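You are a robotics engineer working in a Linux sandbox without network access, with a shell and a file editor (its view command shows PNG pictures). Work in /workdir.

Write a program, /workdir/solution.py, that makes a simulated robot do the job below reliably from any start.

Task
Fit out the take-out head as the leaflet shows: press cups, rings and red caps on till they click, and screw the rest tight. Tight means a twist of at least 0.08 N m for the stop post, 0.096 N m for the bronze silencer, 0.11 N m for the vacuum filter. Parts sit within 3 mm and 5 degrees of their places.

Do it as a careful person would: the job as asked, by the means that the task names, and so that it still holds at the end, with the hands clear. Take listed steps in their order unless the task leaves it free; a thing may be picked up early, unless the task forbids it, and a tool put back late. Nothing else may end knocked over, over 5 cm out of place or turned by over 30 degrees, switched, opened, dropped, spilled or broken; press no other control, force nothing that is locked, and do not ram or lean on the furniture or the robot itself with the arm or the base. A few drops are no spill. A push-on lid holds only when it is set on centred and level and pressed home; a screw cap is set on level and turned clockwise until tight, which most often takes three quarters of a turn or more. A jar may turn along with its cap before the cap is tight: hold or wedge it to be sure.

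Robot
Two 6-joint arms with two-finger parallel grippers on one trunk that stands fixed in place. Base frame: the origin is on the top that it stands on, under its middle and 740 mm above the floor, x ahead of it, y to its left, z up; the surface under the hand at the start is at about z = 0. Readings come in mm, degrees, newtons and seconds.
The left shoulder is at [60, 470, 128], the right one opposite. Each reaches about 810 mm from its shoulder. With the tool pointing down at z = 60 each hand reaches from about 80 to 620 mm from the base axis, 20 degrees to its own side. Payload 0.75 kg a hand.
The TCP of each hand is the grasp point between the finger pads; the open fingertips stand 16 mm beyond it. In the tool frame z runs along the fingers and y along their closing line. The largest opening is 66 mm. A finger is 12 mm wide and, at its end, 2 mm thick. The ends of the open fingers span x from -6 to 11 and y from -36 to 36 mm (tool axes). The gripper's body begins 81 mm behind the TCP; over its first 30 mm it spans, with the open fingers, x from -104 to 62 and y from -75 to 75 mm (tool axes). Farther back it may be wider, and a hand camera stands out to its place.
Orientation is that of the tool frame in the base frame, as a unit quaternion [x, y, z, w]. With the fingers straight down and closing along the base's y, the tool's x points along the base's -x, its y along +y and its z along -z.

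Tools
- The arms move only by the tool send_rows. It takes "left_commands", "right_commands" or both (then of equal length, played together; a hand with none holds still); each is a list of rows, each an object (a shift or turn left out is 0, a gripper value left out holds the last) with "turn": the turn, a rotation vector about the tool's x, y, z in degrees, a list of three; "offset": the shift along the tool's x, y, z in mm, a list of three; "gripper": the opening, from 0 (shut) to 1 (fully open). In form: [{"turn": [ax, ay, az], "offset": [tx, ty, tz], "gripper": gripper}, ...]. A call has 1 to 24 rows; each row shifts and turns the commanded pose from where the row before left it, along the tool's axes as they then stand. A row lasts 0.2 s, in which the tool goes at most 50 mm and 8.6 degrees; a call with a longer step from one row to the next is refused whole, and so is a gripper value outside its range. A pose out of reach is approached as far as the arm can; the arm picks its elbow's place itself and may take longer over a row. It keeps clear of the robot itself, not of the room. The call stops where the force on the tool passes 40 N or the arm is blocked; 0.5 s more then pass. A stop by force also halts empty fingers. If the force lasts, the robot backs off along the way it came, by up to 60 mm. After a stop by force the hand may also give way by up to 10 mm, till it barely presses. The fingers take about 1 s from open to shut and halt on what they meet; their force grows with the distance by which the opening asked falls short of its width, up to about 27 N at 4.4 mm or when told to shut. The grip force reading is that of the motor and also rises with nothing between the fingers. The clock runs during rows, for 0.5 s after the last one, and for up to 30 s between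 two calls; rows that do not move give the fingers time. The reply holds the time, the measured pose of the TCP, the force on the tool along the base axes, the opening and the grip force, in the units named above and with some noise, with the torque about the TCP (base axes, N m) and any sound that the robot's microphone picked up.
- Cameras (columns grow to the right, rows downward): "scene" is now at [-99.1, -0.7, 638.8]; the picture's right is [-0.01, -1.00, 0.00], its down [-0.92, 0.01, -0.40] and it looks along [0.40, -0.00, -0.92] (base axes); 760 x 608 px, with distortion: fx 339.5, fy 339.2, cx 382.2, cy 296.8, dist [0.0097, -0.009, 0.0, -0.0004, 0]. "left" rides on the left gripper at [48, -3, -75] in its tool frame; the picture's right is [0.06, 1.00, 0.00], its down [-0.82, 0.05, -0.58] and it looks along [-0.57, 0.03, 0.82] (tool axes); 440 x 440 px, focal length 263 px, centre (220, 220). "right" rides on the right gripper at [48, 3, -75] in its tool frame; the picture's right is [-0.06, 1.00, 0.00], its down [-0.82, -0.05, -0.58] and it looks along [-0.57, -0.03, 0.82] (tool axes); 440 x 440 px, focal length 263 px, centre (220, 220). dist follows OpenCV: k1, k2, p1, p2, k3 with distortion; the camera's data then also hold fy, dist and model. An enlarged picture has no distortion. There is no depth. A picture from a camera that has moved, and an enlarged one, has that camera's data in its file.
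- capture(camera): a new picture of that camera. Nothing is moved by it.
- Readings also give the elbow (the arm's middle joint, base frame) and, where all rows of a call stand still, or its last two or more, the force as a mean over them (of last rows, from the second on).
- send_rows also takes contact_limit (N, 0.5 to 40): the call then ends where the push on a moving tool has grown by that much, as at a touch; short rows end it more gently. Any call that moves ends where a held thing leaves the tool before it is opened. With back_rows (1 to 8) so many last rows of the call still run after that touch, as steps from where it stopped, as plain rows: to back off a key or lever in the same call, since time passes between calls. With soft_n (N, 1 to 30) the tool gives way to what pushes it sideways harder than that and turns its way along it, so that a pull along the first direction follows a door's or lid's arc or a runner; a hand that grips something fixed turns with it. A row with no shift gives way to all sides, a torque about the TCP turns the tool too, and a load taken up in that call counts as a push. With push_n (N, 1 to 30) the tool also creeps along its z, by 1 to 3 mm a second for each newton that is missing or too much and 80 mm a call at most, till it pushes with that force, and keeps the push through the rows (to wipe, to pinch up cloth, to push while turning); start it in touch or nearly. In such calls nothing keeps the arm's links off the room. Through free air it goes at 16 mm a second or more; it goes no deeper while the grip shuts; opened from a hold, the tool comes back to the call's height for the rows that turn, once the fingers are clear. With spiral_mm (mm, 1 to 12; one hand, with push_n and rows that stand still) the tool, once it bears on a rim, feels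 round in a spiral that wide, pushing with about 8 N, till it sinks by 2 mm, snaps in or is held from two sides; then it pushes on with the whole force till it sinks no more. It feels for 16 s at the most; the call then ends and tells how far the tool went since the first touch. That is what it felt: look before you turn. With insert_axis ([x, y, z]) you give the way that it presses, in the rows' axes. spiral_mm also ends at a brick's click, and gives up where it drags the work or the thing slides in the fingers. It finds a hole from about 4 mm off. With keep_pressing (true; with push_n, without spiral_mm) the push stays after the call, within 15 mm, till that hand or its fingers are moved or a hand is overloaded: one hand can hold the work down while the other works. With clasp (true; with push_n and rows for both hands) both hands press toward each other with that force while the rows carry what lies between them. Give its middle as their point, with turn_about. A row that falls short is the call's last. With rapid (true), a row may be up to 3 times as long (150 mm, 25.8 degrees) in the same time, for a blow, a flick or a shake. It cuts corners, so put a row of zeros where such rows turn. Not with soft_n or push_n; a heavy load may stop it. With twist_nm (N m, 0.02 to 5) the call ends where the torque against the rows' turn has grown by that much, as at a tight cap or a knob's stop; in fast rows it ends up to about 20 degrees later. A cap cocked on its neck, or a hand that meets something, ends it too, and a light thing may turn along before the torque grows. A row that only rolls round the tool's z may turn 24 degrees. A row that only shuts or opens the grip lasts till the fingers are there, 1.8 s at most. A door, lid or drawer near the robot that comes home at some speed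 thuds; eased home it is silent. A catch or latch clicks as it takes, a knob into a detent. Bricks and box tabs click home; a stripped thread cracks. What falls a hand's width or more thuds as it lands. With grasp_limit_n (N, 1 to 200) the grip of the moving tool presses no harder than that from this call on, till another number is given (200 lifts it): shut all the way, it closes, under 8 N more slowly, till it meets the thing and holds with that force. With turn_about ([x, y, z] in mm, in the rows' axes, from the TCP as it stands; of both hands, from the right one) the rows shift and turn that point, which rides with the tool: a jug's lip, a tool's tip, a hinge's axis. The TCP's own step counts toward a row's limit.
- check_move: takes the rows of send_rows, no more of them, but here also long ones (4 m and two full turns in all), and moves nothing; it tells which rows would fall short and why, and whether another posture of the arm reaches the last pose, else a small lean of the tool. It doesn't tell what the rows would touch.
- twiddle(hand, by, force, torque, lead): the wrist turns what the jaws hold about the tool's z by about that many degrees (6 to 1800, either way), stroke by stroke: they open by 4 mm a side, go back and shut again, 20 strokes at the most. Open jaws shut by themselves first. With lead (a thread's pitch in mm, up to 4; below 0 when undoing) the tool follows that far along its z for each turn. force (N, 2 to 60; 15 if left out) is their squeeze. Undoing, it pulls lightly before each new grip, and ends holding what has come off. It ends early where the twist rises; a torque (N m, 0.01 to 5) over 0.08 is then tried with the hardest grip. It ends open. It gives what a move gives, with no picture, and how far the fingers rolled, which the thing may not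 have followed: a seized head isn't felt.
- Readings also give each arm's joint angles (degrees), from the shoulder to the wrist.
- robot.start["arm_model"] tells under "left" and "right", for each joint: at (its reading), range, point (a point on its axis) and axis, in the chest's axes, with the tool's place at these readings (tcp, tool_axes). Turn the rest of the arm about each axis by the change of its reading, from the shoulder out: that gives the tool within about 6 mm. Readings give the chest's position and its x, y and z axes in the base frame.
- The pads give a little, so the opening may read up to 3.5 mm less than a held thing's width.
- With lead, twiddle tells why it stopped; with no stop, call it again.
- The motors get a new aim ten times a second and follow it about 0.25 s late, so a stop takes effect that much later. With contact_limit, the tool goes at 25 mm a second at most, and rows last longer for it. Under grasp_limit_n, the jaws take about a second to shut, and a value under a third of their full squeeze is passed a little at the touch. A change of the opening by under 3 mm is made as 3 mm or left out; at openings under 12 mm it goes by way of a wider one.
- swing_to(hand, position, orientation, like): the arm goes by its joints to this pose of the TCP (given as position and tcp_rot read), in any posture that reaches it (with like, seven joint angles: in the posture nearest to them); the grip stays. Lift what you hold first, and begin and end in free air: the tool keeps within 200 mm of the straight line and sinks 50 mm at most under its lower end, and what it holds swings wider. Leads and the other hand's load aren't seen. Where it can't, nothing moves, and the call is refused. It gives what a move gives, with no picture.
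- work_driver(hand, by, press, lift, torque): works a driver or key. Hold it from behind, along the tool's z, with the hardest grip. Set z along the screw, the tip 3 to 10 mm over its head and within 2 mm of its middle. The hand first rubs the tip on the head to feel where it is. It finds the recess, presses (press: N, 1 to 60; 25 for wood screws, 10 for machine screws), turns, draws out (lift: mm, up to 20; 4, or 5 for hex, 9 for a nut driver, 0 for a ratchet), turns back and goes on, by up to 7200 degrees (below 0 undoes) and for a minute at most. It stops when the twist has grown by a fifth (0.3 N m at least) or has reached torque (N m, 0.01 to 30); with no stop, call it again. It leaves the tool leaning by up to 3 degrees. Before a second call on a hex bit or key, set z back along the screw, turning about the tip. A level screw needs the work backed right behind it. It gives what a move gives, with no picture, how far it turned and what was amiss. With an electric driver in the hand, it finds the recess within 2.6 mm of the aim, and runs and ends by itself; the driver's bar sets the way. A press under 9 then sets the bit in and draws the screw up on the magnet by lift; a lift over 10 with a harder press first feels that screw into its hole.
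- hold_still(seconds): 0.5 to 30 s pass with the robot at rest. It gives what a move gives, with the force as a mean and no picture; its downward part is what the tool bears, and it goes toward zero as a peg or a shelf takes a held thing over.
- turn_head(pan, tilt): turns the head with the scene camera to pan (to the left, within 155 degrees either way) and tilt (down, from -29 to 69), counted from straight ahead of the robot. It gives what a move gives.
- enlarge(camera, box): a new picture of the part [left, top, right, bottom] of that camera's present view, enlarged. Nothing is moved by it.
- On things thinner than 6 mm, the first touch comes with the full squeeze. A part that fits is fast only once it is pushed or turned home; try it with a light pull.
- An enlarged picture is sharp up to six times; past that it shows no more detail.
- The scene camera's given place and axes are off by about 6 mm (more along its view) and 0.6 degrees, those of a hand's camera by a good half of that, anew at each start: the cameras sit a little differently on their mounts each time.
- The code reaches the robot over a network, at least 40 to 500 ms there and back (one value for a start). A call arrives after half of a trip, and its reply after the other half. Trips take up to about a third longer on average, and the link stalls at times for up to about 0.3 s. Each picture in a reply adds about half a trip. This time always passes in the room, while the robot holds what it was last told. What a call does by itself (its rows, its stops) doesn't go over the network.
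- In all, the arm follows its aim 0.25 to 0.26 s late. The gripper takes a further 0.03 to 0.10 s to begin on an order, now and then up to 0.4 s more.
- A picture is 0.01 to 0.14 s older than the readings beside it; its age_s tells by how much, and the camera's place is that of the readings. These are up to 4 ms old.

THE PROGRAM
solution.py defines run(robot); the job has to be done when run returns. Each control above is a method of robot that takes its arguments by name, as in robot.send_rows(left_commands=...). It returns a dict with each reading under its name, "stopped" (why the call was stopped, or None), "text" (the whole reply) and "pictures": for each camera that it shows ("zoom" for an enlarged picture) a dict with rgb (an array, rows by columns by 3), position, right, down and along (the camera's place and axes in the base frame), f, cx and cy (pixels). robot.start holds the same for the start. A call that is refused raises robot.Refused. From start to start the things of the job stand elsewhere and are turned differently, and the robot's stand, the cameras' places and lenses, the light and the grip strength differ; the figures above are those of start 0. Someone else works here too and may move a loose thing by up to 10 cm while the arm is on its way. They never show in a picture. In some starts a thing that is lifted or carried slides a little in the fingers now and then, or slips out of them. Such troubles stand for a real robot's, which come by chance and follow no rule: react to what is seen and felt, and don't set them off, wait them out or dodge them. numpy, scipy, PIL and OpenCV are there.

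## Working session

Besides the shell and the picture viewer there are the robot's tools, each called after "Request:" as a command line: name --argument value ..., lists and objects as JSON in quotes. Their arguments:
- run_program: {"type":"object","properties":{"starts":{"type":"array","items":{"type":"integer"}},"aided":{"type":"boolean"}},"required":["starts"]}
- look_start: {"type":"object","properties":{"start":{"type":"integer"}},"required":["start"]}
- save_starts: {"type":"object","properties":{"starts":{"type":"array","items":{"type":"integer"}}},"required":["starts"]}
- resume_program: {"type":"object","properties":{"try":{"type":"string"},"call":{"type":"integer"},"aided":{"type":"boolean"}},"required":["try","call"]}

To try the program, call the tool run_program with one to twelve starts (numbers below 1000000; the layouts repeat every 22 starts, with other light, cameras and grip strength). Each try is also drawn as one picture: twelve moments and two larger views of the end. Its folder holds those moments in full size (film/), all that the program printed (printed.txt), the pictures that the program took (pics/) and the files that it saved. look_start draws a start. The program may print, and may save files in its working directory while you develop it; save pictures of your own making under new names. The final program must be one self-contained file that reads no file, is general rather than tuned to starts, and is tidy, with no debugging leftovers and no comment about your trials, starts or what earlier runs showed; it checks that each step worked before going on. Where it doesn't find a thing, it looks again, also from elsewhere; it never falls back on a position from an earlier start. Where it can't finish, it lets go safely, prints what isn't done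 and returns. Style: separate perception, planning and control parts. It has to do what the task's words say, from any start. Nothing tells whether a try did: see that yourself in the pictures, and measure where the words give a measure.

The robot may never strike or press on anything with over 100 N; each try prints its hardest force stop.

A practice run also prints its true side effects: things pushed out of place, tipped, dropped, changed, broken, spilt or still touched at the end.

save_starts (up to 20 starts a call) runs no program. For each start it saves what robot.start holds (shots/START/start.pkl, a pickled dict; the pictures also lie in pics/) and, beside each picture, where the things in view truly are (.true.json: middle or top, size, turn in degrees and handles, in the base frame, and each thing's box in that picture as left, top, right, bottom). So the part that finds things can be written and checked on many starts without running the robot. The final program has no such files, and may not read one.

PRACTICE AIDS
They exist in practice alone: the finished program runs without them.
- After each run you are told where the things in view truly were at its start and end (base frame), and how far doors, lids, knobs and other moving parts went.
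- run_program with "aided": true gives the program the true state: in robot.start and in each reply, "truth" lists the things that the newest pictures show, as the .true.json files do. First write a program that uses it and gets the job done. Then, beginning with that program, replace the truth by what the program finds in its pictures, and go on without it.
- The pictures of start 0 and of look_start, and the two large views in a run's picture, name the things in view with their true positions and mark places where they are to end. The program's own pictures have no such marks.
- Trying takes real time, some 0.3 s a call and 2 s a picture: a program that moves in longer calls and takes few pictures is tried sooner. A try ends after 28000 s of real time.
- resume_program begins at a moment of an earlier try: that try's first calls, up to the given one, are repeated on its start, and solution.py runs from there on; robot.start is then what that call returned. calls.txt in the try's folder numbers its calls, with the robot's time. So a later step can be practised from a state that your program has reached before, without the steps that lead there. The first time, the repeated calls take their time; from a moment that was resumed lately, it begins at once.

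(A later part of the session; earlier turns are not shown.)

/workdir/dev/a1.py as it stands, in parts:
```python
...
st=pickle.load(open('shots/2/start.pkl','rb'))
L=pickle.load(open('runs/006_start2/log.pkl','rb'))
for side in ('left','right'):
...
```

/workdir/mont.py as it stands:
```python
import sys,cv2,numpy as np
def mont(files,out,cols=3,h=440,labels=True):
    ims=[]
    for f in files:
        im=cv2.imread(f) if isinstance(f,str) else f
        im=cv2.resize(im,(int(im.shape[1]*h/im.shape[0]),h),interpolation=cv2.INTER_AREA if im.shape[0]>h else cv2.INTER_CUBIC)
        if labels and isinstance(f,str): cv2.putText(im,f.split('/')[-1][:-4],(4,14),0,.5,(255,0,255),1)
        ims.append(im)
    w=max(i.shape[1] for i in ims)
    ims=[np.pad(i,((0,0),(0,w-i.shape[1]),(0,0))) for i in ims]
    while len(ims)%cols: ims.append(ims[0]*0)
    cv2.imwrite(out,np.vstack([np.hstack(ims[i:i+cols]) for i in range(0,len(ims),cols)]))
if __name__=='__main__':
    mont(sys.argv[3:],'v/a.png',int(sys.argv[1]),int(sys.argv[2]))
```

View /workdir/v/a.png

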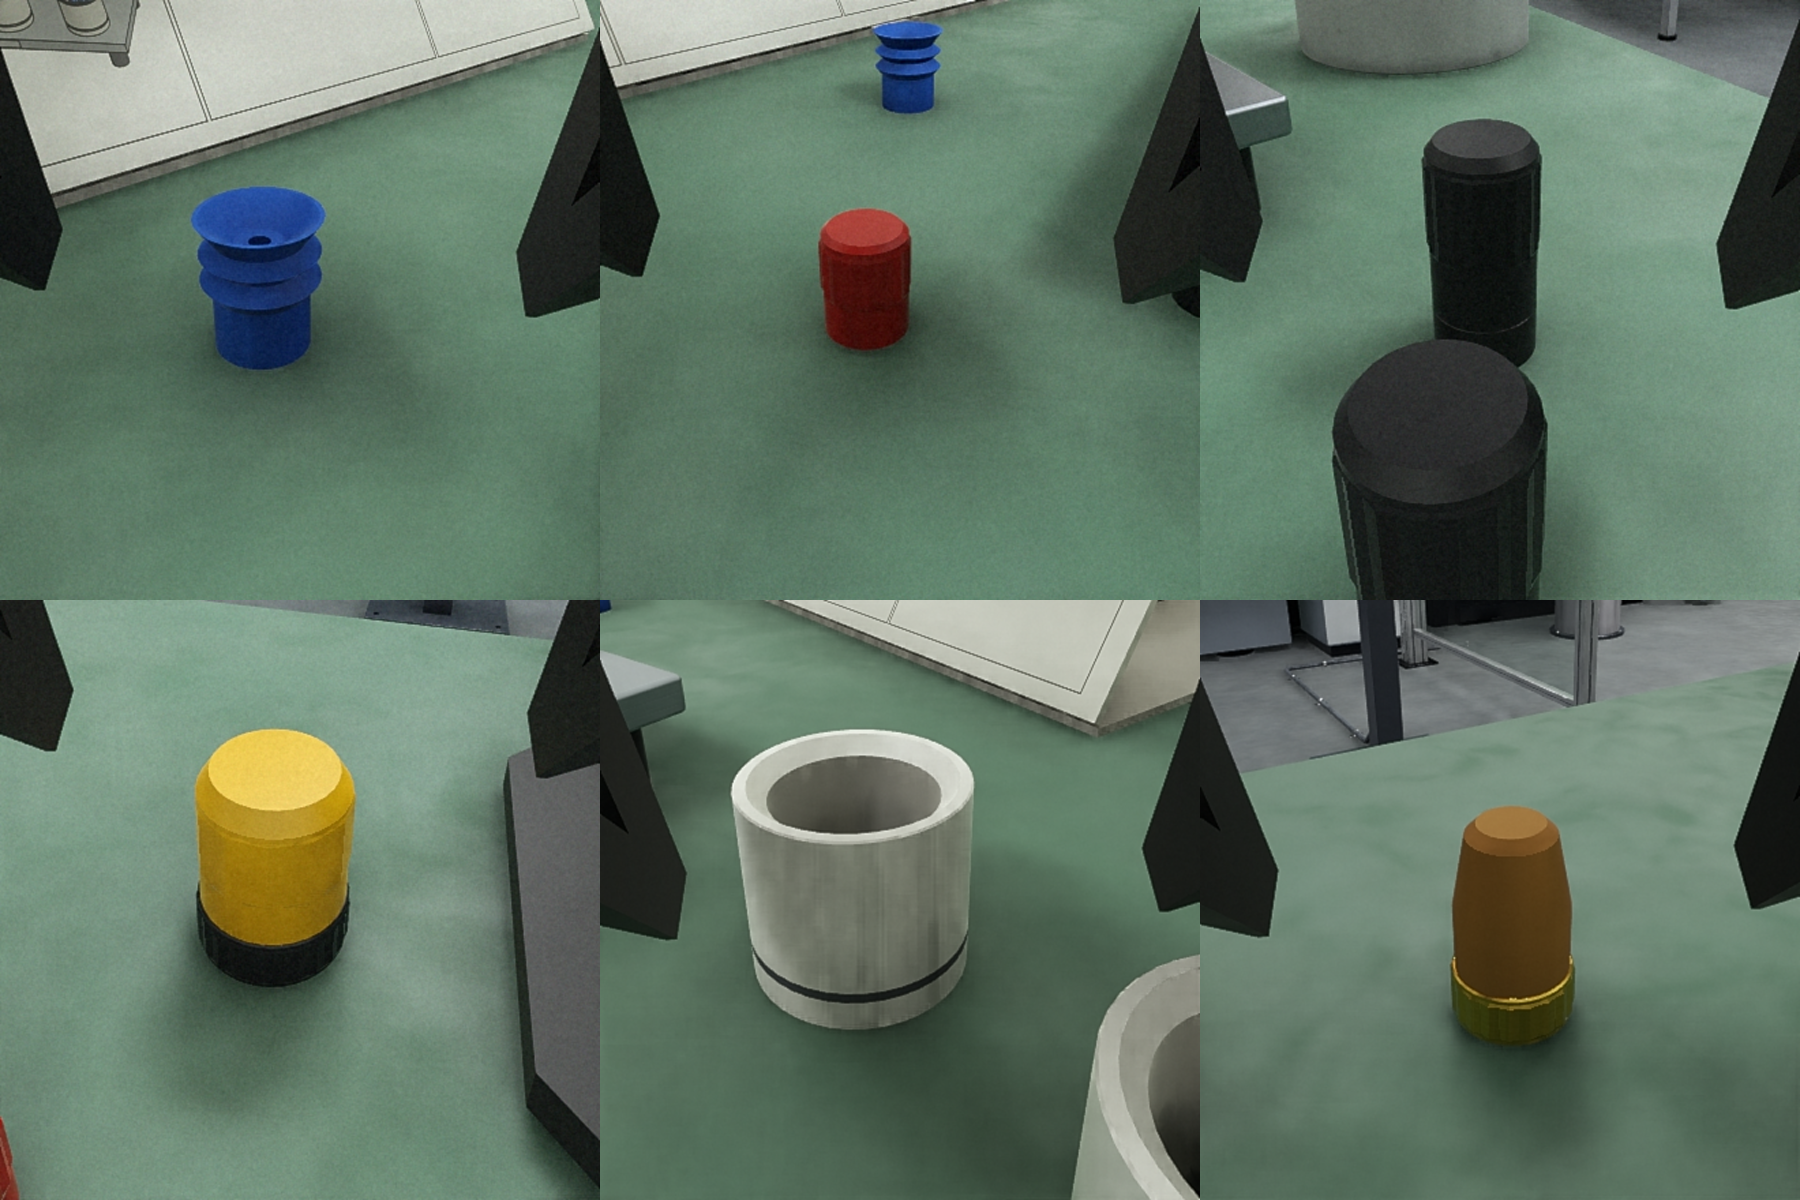

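```bash
cd /workdir; cat > dev/fit.py <<'EOF'
"""Offline bundle fit of shapes and camera poses to picture edges."""
import numpy as np, cv2, pickle
from scipy.spatial.transform import Rotation as Rot
from scipy.ndimage import map_coordinates, gaussian_filter1d
np.set_printoptions(precision=2, suppress=True, linewidth=200)
def T_of(R,p):
    T=np.eye(4); T[:3,:3]=R; T[:3,3]=p; return T
def ex(v): return T_of(Rot.from_rotvec(v[3:],degrees=True).as_matrix(),v[:3])
def lg(T): return np.r_[T[:3,3],Rot.from_matrix(T[:3,:3]).as_rotvec(degrees=True)]
def ap(T,X): return X@T[:3,:3].T+T[:3,3]
inv=np.linalg.inv
def campose(p): return T_of(Rot.from_matrix(np.array([p['right'],p['down'],p['along']]).T).as_matrix(),p['position'])
def px(p,Xc): return Xc[...,:2]/Xc[...,2:]*p['f']+[p['cx'],p['cy']]
def chans(rgb):
    f=cv2.GaussianBlur(rgb.astype(np.float32),(0,0),0.7); r,g,b=f[...,0],f[...,1],f[...,2]; m=(r+g+b)/3+12
    return dict(rgb=f,plate=-(g-(r+b)/2)/m*4,brass=(r-b)/m*1.0,blue=(b-g)/m*1.0,red=(r-g)/m,dark=np.log(m)*-1)
def hides(prof,pts,eye,both=False,eps=0.04):
    r,z=prof.T
    zs=np.r_[z,(z[1:]+z[:-1])/2,z[1:]*.25+z[:-1]*.75,z[1:]*.75+z[:-1]*.25]; rs=np.r_[r,(r[1:]+r[:-1])/2,r[1:]*.25+r[:-1]*.75,r[1:]*.75+r[:-1]*.25]
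    zz=np.linspace(z.min(),z.max(),30); zs=np.r_[zs,zz]; rs=np.r_[rs,np.interp(zz,z,r)]
    d=eye-pts; t=(zs[None]-pts[:,2:])/d[:,2:]
    q=np.hypot(pts[:,:1]+t*d[:,:1],pts[:,1:2]+t*d[:,1:2])
    ins=q<rs-eps
    if not both: ins&=(t>2e-4)&(t<1)
    return ins.any(1)
def contour(prof,eye,step,creases=()):
    """samples: (index float into profile, phi, kind) kind 0 circle silhouette, 1 limb, 2 crease"""
    S=[]; rho=np.hypot(*eye[:2]); p0=np.arctan2(eye[1],eye[0])
    for i,(r,z) in enumerate(prof):
        n=max(12,int(2*np.pi*r/step)); ph=np.arange(n)*2*np.pi/n
        S+=[(i,a,0) for a in ph]
        if i+1<len(prof):
            r2,z2=prof[i+1]
            if z2-z<0.8: continue
            k=(r-r2)/(z2-z); c=(r-k*(eye[2]-z))/rho
            if abs(c)<1:
                n=max(1,int(np.hypot(r2-r,z2-z)/step))
                for s in (1,-1): S+=[(i+(j+.5)/n,p0+s*np.arccos(c),1) for j in range(n)]
    S=np.array(S); P=spts(prof,S)
    sil=~hides(prof,P,eye,True)
    cre=~sil&np.isin(S[:,0],creases)&~hides(prof,P,eye)
    S[cre,2]=2
    return S[sil|cre]
def spts(prof,S):
    i=np.arange(len(prof)); r=np.interp(S[:,0],i,prof[:,0]); z=np.interp(S[:,0],i,prof[:,1])
    return np.c_[r*np.cos(S[:,1]),r*np.sin(S[:,1]),z]
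def snormals(prof,S,eye):
    P=spts(prof,S); t=np.c_[-np.sin(S[:,1]),np.cos(S[:,1]),0*S[:,1]]
    S2=S.copy(); S2[:,0]+=1e-3; l=S[:,2]==1; t[l]=(spts(prof,S2)-P)[l]
    n=np.cross(t,eye-P); n/=np.linalg.norm(n,axis=1)[:,None]
    return P,n*np.sign((n[:,:2]*P[:,:2]).sum(1))[:,None]
def search(C,uv,nn,chan,rng,darkthr=None):
    s=np.arange(-rng-2,rng+2.01,.5); q=uv[:,None]+s[None,:,None]*nn[:,None]-.5
    mx,my=q[...,0].astype(np.float32),q[...,1].astype(np.float32)
    col=cv2.remap(C['rgb'],mx,my,cv2.INTER_CUBIC,borderMode=cv2.BORDER_REPLICATE)
    if chan=='any':
        g=np.linalg.norm(col[:,3:-1]-col[:,1:-3],axis=2); g=np.linalg.norm(col[:,2:]-col[:,:-2],axis=2)[:,1:-1]/60
    else:
        v=cv2.remap(C[chan],mx,my,cv2.INTER_CUBIC,borderMode=cv2.BORDER_REPLICATE); g=(v[:,:-2]-v[:,2:])[:,1:-1]
    ss=s[2:-2]; pk=np.zeros_like(g); pk[:,1:-1]=np.where((g[:,1:-1]>=g[:,2:])&(g[:,1:-1]>g[:,:-2]),g[:,1:-1],0)
    k=np.clip((pk*np.exp(-.5*(ss/rng*1.2)**2)).argmax(1),1,len(ss)-2); i=np.arange(len(k))
    a,b,c=g[i,k-1],g[i,k],g[i,k+1]; off=ss[k]+.25*(a-c)/np.minimum(a-2*b+c,-1e-6)
    ok=pk[i,k]>0.06
    h,w=C['rgb'].shape[:2]; ok&=(uv[:,0]>3)&(uv[:,0]<w-3)&(uv[:,1]>3)&(uv[:,1]<h-3)
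    if darkthr is not None:
        lum=col.max(2); ok&=(lum[i,np.clip(k+2+6,0,len(s)-1)]>darkthr)
    return off,ok,b
def drawpts(im,uv,col,sc):
    for u,v in uv:
        if abs(u)<5000 and abs(v)<5000: cv2.circle(im,(int((u*sc-.5)*8),int((v*sc-.5)*8)),6,col,-1,cv2.LINE_AA,3)
EOF
cat > dev/a3.py <<'EOF'
import sys; sys.path.insert(0,'dev'); sys.path.insert(0,'.')
from fit import *
import mont
from scipy.optimize import least_squares
L=pickle.load(open('runs/006_start2/log.pkl','rb'))
PL=T_of(Rot.from_euler('z',12,degrees=True).as_matrix(),[171,8,0])
P0=dict(fx=-29.,y1=102.,y2=34.,bx=36.5,ys=125.,yf=70.5,yc=22.,ysil=-72.5,top=30.,boss=37.,br=14.2,bc=1.2,barb=50.,pr=4.,pc=1.3,pch=2.,fr=6.5,fh=38.,fc=1.3,sr=4.5,sh=38.,sc=1.2,cr=3.,ch=40.,cc=1.2,tr=3.,th=40.,tc=1.,hx=56.,hy=140.,cch=2.,fch=2.,sch=2.,tch=2.)
def bodies(p):
    B=[]
    def pin(r,h,c,ch,z0): return np.array([(r,z0),(r,h-ch),(r-c,h)])
    for y in (p['y1'],p['y2'],-p['y2'],-p['y1']):
        B.append(((p['fx'],y),pin(p['pr'],p['barb'],p['pc'],p['pch'],p['boss']),'brass',(2,)))
        B.append(((p['fx'],y),pin(p['br'],p['boss'],p['bc'],p['bc'],p['top']),'any',(2,)))
    B.append(((p['bx'],p['yf']),pin(p['fr'],p['fh'],p['fc'],p['fch'],p['top']),'brass',(2,)))
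    B.append(((p['bx'],p['ysil']),pin(p['sr'],p['sh'],p['sc'],p['sch'],p['top']),'brass',(2,)))
    for s in (1,-1):
        B.append(((p['bx'],s*p['yc']),pin(p['cr'],p['ch'],p['cc'],p['cch'],p['top']),'any',(2,)))
        B.append(((p['bx'],s*p['ys']),pin(p['tr'],p['th'],p['tc'],p['tch'],p['top']),'any',(2,)))
    return B
def rect(p,S):
    k=S[:,0].astype(int); t=S[:,1]; hx,hy=p['hx'],p['hy']
    return np.c_[np.choose(k,[hx+0*t,-hx+0*t,t*hx,t*hx]),np.choose(k,[t*hy,t*hy,hy+0*t,-hy+0*t]),p['top']+0*t]
views={}
for e in L:
    if e[0]=='pic':
        v=views.setdefault(e[2],dict(pics=[],T=inv(PL)@campose(e[4]),r=e[5],side=e[1])); e[4]['C']=chans(e[4]['rgb']); v['pics'].append(e[4])
for v in views.values(): v['T0']=v['T'].copy()
def measure(v,pic,p,rng,kinds):
    T=v['T']; eye=T[:3,3]; W=inv(T); B=bodies(p); M=[]
    def add(bi,S,X,N,chan):
        Xc=ap(W,X); ok=Xc[:,2]>20
        for j,(o,pr,_,_) in enumerate(B):
            if j!=bi and (bi<0 or np.hypot(*np.subtract(o,B[bi][0]))<70): ok&=~hides(pr,X-np.r_[o,0],eye-np.r_[o,0],eps=-.3 if bi<0 or o!=B[bi][0] else .04)
        uv=px(pic,Xc); ok&=(uv>0).all(1)&(uv<pic['rgb'].shape[1::-1]).all(1)
        if not ok.any(): return
        S,uv,N=S[ok],uv[ok],N[ok]; nn=(N@W[:3,:3].T)[:,:2]; nn/=np.linalg.norm(nn,axis=1)[:,None]
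        for c,m in ((chan,S[:,2]<2),('any',S[:,2]==2)):
            if m.any() and c in kinds:
                off,good,_=search(pic['C'],uv[m],nn[m],c,rng if c!='any' else min(rng,2.),50)
                M.append((bi,S[m][good],(uv[m]+off[:,None]*nn[m])[good],nn[m][good],pic))
    for bi,(o,pr,ch,cr) in enumerate(B):
        o=np.r_[o,0]; S=contour(pr,eye-o,np.linalg.norm(eye-o)/pic['f']*3,cr)
        if ch=='brass': S=S[S[:,0]>0.3]
        X,N=snormals(pr,S,eye-o); add(bi,S,X+o,N,ch)
    S=np.array([(k,t,0) for k in range(4) for t in np.linspace(-.95,.95,60 if k<2 else 24)]); X=rect(p,S)
    out=np.array([[1,0,0],[-1,0,0],[0,1,0],[0,-1,0.]])[S[:,0].astype(int)]; N=np.cross(np.cross(out,[0,0,1.]),eye-X); N*=np.sign((N*out).sum(1))[:,None]
    m=((eye-X)*out).sum(1)<0
    add(-1,S[m],X[m],N[m],'plate')
    return [m for m in M if len(m[1])]
def resid(M,p,T,B=None):
    B=B or bodies(p); W=inv(T); R=[]
    for bi,S,q,nn,pic in M:
        X=rect(p,S) if bi<0 else spts(B[bi][1],S)+np.r_[B[bi][0],0]
        R.append(((px(pic,ap(W,X))-q)*nn).sum(1))
    return np.concatenate(R)
def show(v,pic,p,sc=2):
    im=cv2.resize(pic['rgb'][...,::-1],None,fx=sc,fy=sc,interpolation=cv2.INTER_CUBIC); B=bodies(p)
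    for bi,S,q,nn,_ in measure(v,pic,p,2.,('brass','plate','any')):
        X=rect(p,S) if bi<0 else spts(B[bi][1],S)+np.r_[B[bi][0],0]
        drawpts(im,px(pic,ap(inv(v['T']),X)),(255,0,255),sc)
    return im
def posefit(v,p,pics,sched):
    for rng,kinds in sched:
        M=sum([measure(v,pic,p,rng,kinds) for pic in pics],[])
        f=lambda x: np.r_[resid(M,p,v['T']@ex(x)),x*.05]
        x=least_squares(f,np.zeros(6),loss='cauchy',f_scale=max(.5,rng/4),max_nfev=8).x; v['T']=v['T']@ex(x)
    return np.median(abs(resid(M,p,v['T'])))
def coarse(v,p):
    pic=v['pics'][0]; obs=(pic['C']['brass']>0.55).astype(np.float32); obs=cv2.GaussianBlur(obs,(0,0),2); best=(-1,None)
    X=np.array([np.r_[o,pr[1,1]-2] for o,pr,ch,_ in bodies(p) if ch=='brass'])
    for a in np.arange(-8,8.1,.5):
      for b in np.arange(-8,8.1,.5):
        for c in (-3,0,3):
            T=v['T']@ex(np.r_[0,0,0,a,b,c]); uv=px(pic,ap(inv(T),X)); s=map_coordinates(obs,uv.T[::-1]-.5,order=1).sum()
            if s>best[0]: best=(s,T)
    v['T']=best[1]
if __name__=='__main__':
    p=dict(P0)
    for n,v in views.items():
        if n!='scene': coarse(v,p)
        bp=('brass','plate')
        e=posefit(v,p,v['pics'][:1] if n!='scene' else v['pics'],[(20,bp),(12,bp),(8,bp),(5,bp),(3,bp),(2,bp+('any',))])
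        print(n,e,lg(inv(v['T0'])@v['T']))
    pickle.dump({n:v['T'] for n,v in views.items()},open('dev/T6.pkl','wb'))
    mont.mont([show(v,v['pics'][0],p) for n,v in list(views.items())[:12]],'v/a.png',4,440)
EOF
time python3 dev/a3.py
```

```text
scene 0.6748224412309953 [  2.27   3.81 -11.63  -0.17  -0.59  -0.18]
left0 0.6107921015015697 [-0.7  -5.24  2.56 -1.46 -1.23  1.97]
left1 0.5293254776944243 [ -4.53 -10.45   1.37  -2.63  -0.39   1.94]
left2 0.7184978068074401 [-4.61 -8.15  2.46 -2.23  0.81  3.23]
left3 0.819623104710034 [-3.36 -9.61  0.92 -2.1  -0.67  1.81]
left4 0.6907889189244604 [-2.84 -4.    3.41 -0.07  0.99  3.23]
left5 0.5543646884455165 [-2.87 -6.2  -0.04 -0.01 -0.63  3.73]
left6 0.5035716926314395 [-0.17 -7.69 -3.26  0.21 -1.19  3.41]
left7 0.5183280144236324 [-6.22 -9.26  0.66 -2.35 -0.02  1.73]
left8 0.6143402451394006 [-0.34 -9.78  0.85 -2.17 -2.03  1.14]
right0 0.6971943171496138 [-9.89  6.91  2.19  2.24  2.21 -3.12]
right1 0.6163918440417165 [-8.2   8.23  2.6   2.11  1.71 -3.39]
right2 0.7302863552546756 [-8.25  4.37  1.3   2.5   1.58 -2.6 ]
right3 0.5161031636132067 [-4.77  9.79  4.4   1.87  1.25 -3.67]
right4 0.5784009955923113 [-8.14 -0.13 -2.91  2.22  3.1  -1.64]
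right5 0.7430035437466158 [-7.69 -2.09 -2.22  1.91  1.95 -1.68]
right6 0.5385371158641306 [-6.1   3.44 -7.02  1.81  2.14 -0.37]
right7 0.5613706557147936 [-7.49  5.73  2.24  1.89  1.54 -3.73]
right8 0.6081055396278225 [-2.03  6.39  4.8   0.58  0.58 -3.7 ]
real	0m7.210s
user	0m6.677s
sys	0m0.824s
```

View /workdir/v/a.png

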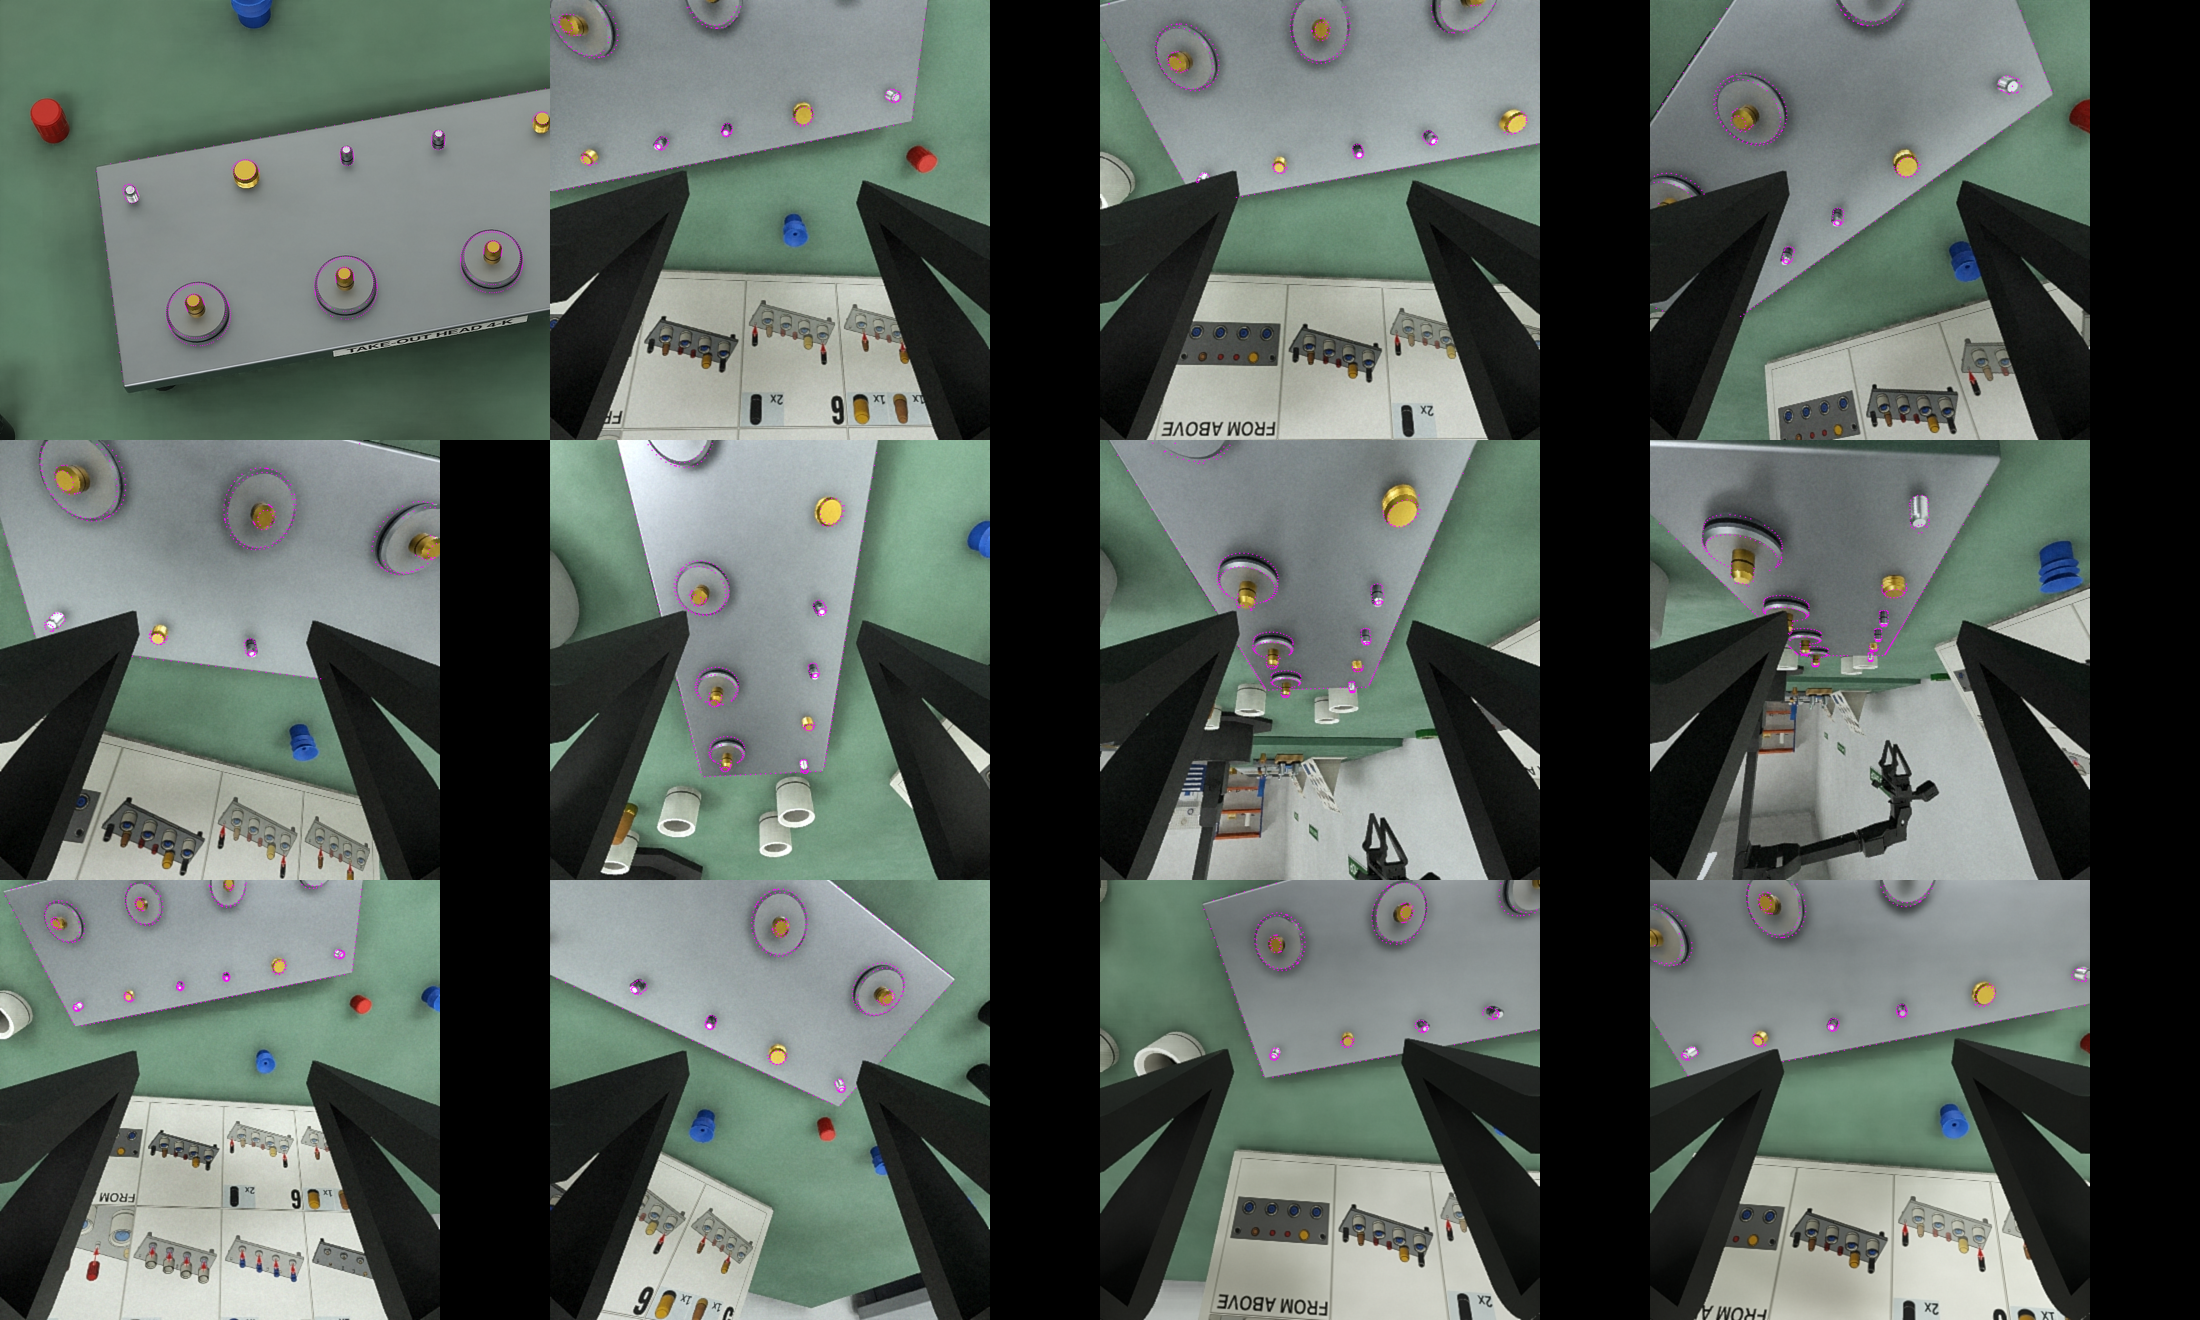

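```bash
cd /workdir; cat > dev/a4.py <<'EOF'
import sys; sys.path.insert(0,'dev'); sys.path.insert(0,'.')
from a3 import *
Ts=pickle.load(open('dev/T6.pkl','rb'))
for n in views: views[n]['T']=Ts[n]
p=dict(P0); free=[k for k in p if k not in('barb','y1')]
V=[v for n,v in views.items()]
for it,rng in enumerate([5,4,3,3,2,2,2,1.5,1.5,1.5]):
    n=len(free); H=np.zeros((n,n)); g=np.zeros(n); keep=[]; rs=[]
    Bs=[(dict(p,**{k:p[k]+1e-3})) for k in free]; Bs=[(q,bodies(q)) for q in Bs]
    for v in V:
        M=sum([measure(v,pic,p,rng,('brass','plate','any')) for pic in (v['pics'][1:] if len(v['pics'])>2 else v['pics'])],[])
        r=resid(M,p,v['T']); w=1/(1+(r/max(.5,rng/3))**2); rs.append(r)
        A=np.array([(resid(M,q,v['T'],B)-r)/1e-3 for q,B in Bs]).T
        B=np.array([(resid(M,p,v['T']@ex(d*1e-3))-r)/1e-3 for d in np.eye(6)]).T
        Hb=inv(B.T@(w[:,None]*B)); Hab=A.T@(w[:,None]*B); gb=B.T@(w*r)
        H+=A.T@(w[:,None]*A)-Hab@Hb@Hab.T; g+=A.T@(w*r)-Hab@Hb@gb; keep.append((Hb,Hab,gb))
    d=-np.linalg.solve(H+np.eye(n)*5,g)*1.3
    for k,x in zip(free,d): p[k]+=x
    for v,(Hb,Hab,gb) in zip(V,keep): v['T']=v['T']@ex(-Hb@(gb*1.3+Hab.T@d))
    print(it,np.median(abs(np.concatenate(rs))),{k:round(float(x),2) for k,x in p.items()} if it in(4,9) else '')
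for n,v in views.items(): print(n,lg(inv(v['T0'])@v['T']))
pickle.dump(({n:v['T'] for n,v in views.items()},p),open('dev/T6b.pkl','wb'))
mont.mont([show(views[n],views[n]['pics'][k],p) for n,k in (('left6',1),('left6',2),('right2',1),('left3',2))],'v/a.png',2,880)
EOF
time python3 dev/a4.py
```

```text
0 0.8911245837807827 
1 0.6839923113584524 
2 0.5320635661482859 
3 0.33988938480614383 
4 0.2564158365130348 {'fx': -28.01, 'y1': 102.0, 'y2': 34.0, 'bx': 36.01, 'ys': 124.04, 'yf': 70.02, 'yc': 22.0, 'ysil': -71.98, 'top': 31.93, 'boss': 38.95, 'br': 13.92, 'bc': 1.25, 'barb': 50.0, 'pr': 3.83, 'pc': 1.12, 'pch': 2.06, 'fr': 5.79, 'fh': 40.03, 'fc': 0.8, 'sr': 3.78, 'sh': 39.98, 'sc': 0.76, 'cr': 2.98, 'ch': 42.94, 'cc': 1.25, 'tr': 2.7, 'th': 39.99, 'tc': 0.69, 'hx': 55.57, 'hy': 139.43, 'cch': 3.16, 'fch': 1.81, 'sch': 1.95, 'tch': 2.26}
5 0.2074858248233747 
6 0.20422345399856603 
7 0.19847728312013985 
8 0.19355850666761643 
9 0.18922717124224528 {'fx': -27.99, 'y1': 102.0, 'y2': 34.0, 'bx': 36.0, 'ys': 123.99, 'yf': 70.0, 'yc': 22.0, 'ysil': -71.97, 'top': 31.94, 'boss': 38.98, 'br': 13.93, 'bc': 1.26, 'barb': 50.0, 'pr': 3.83, 'pc': 1.13, 'pch': 2.03, 'fr': 5.78, 'fh': 40.09, 'fc': 0.8, 'sr': 3.79, 'sh': 40.05, 'sc': 0.77, 'cr': 2.97, 'ch': 43.03, 'cc': 1.25, 'tr': 2.74, 'th': 40.08, 'tc': 0.73, 'hx': 55.58, 'hy': 139.44, 'cch': 3.97, 'fch': 1.8, 'sch': 2.01, 'tch': 3.28}
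scene [ -1.39   0.05 -10.99  -0.42  -0.29  -0.17]
left0 [-3.75 -6.64  1.95 -2.07 -0.42  2.16]
left1 [-4.2  -8.37  1.58 -2.2  -0.36  1.84]
left2 [-2.5  -5.64  2.25 -1.56  0.12  2.81]
left3 [-2.31 -8.85  1.43 -2.14 -1.13  1.57]
left4 [-2.2  -3.68  2.69 -0.15  0.83  3.14]
left5 [-1.84 -4.84  0.64  0.05 -0.82  3.28]
left6 [-0.47 -6.29 -1.22  0.24 -1.02  3.21]
left7 [-5.54 -7.45  1.8  -2.02 -0.11  1.62]
left8 [-1.77 -8.33  0.97 -1.94 -1.66  1.26]
right0 [-5.92  8.15  2.56  2.45  1.13 -3.35]
right1 [-6.2   9.17  3.32  2.34  1.17 -3.62]
right2 [-8.79  5.51  0.76  2.64  1.79 -2.59]
right3 [-2.99  9.75  4.49  1.64  0.56 -3.84]
right4 [-9.9  -0.33 -2.93  2.    3.54 -1.63]
right5 [-8.84 -1.48 -3.1   1.93  2.16 -1.59]
right6 [-5.98  1.03 -1.66  1.08  2.36 -1.37]
right7 [-6.52  9.03  3.47  2.52  1.48 -3.83]
right8 [-0.39  8.07  4.01  0.89  0.28 -3.97]
real	0m19.929s
user	0m20.551s
sys	0m0.705s
```

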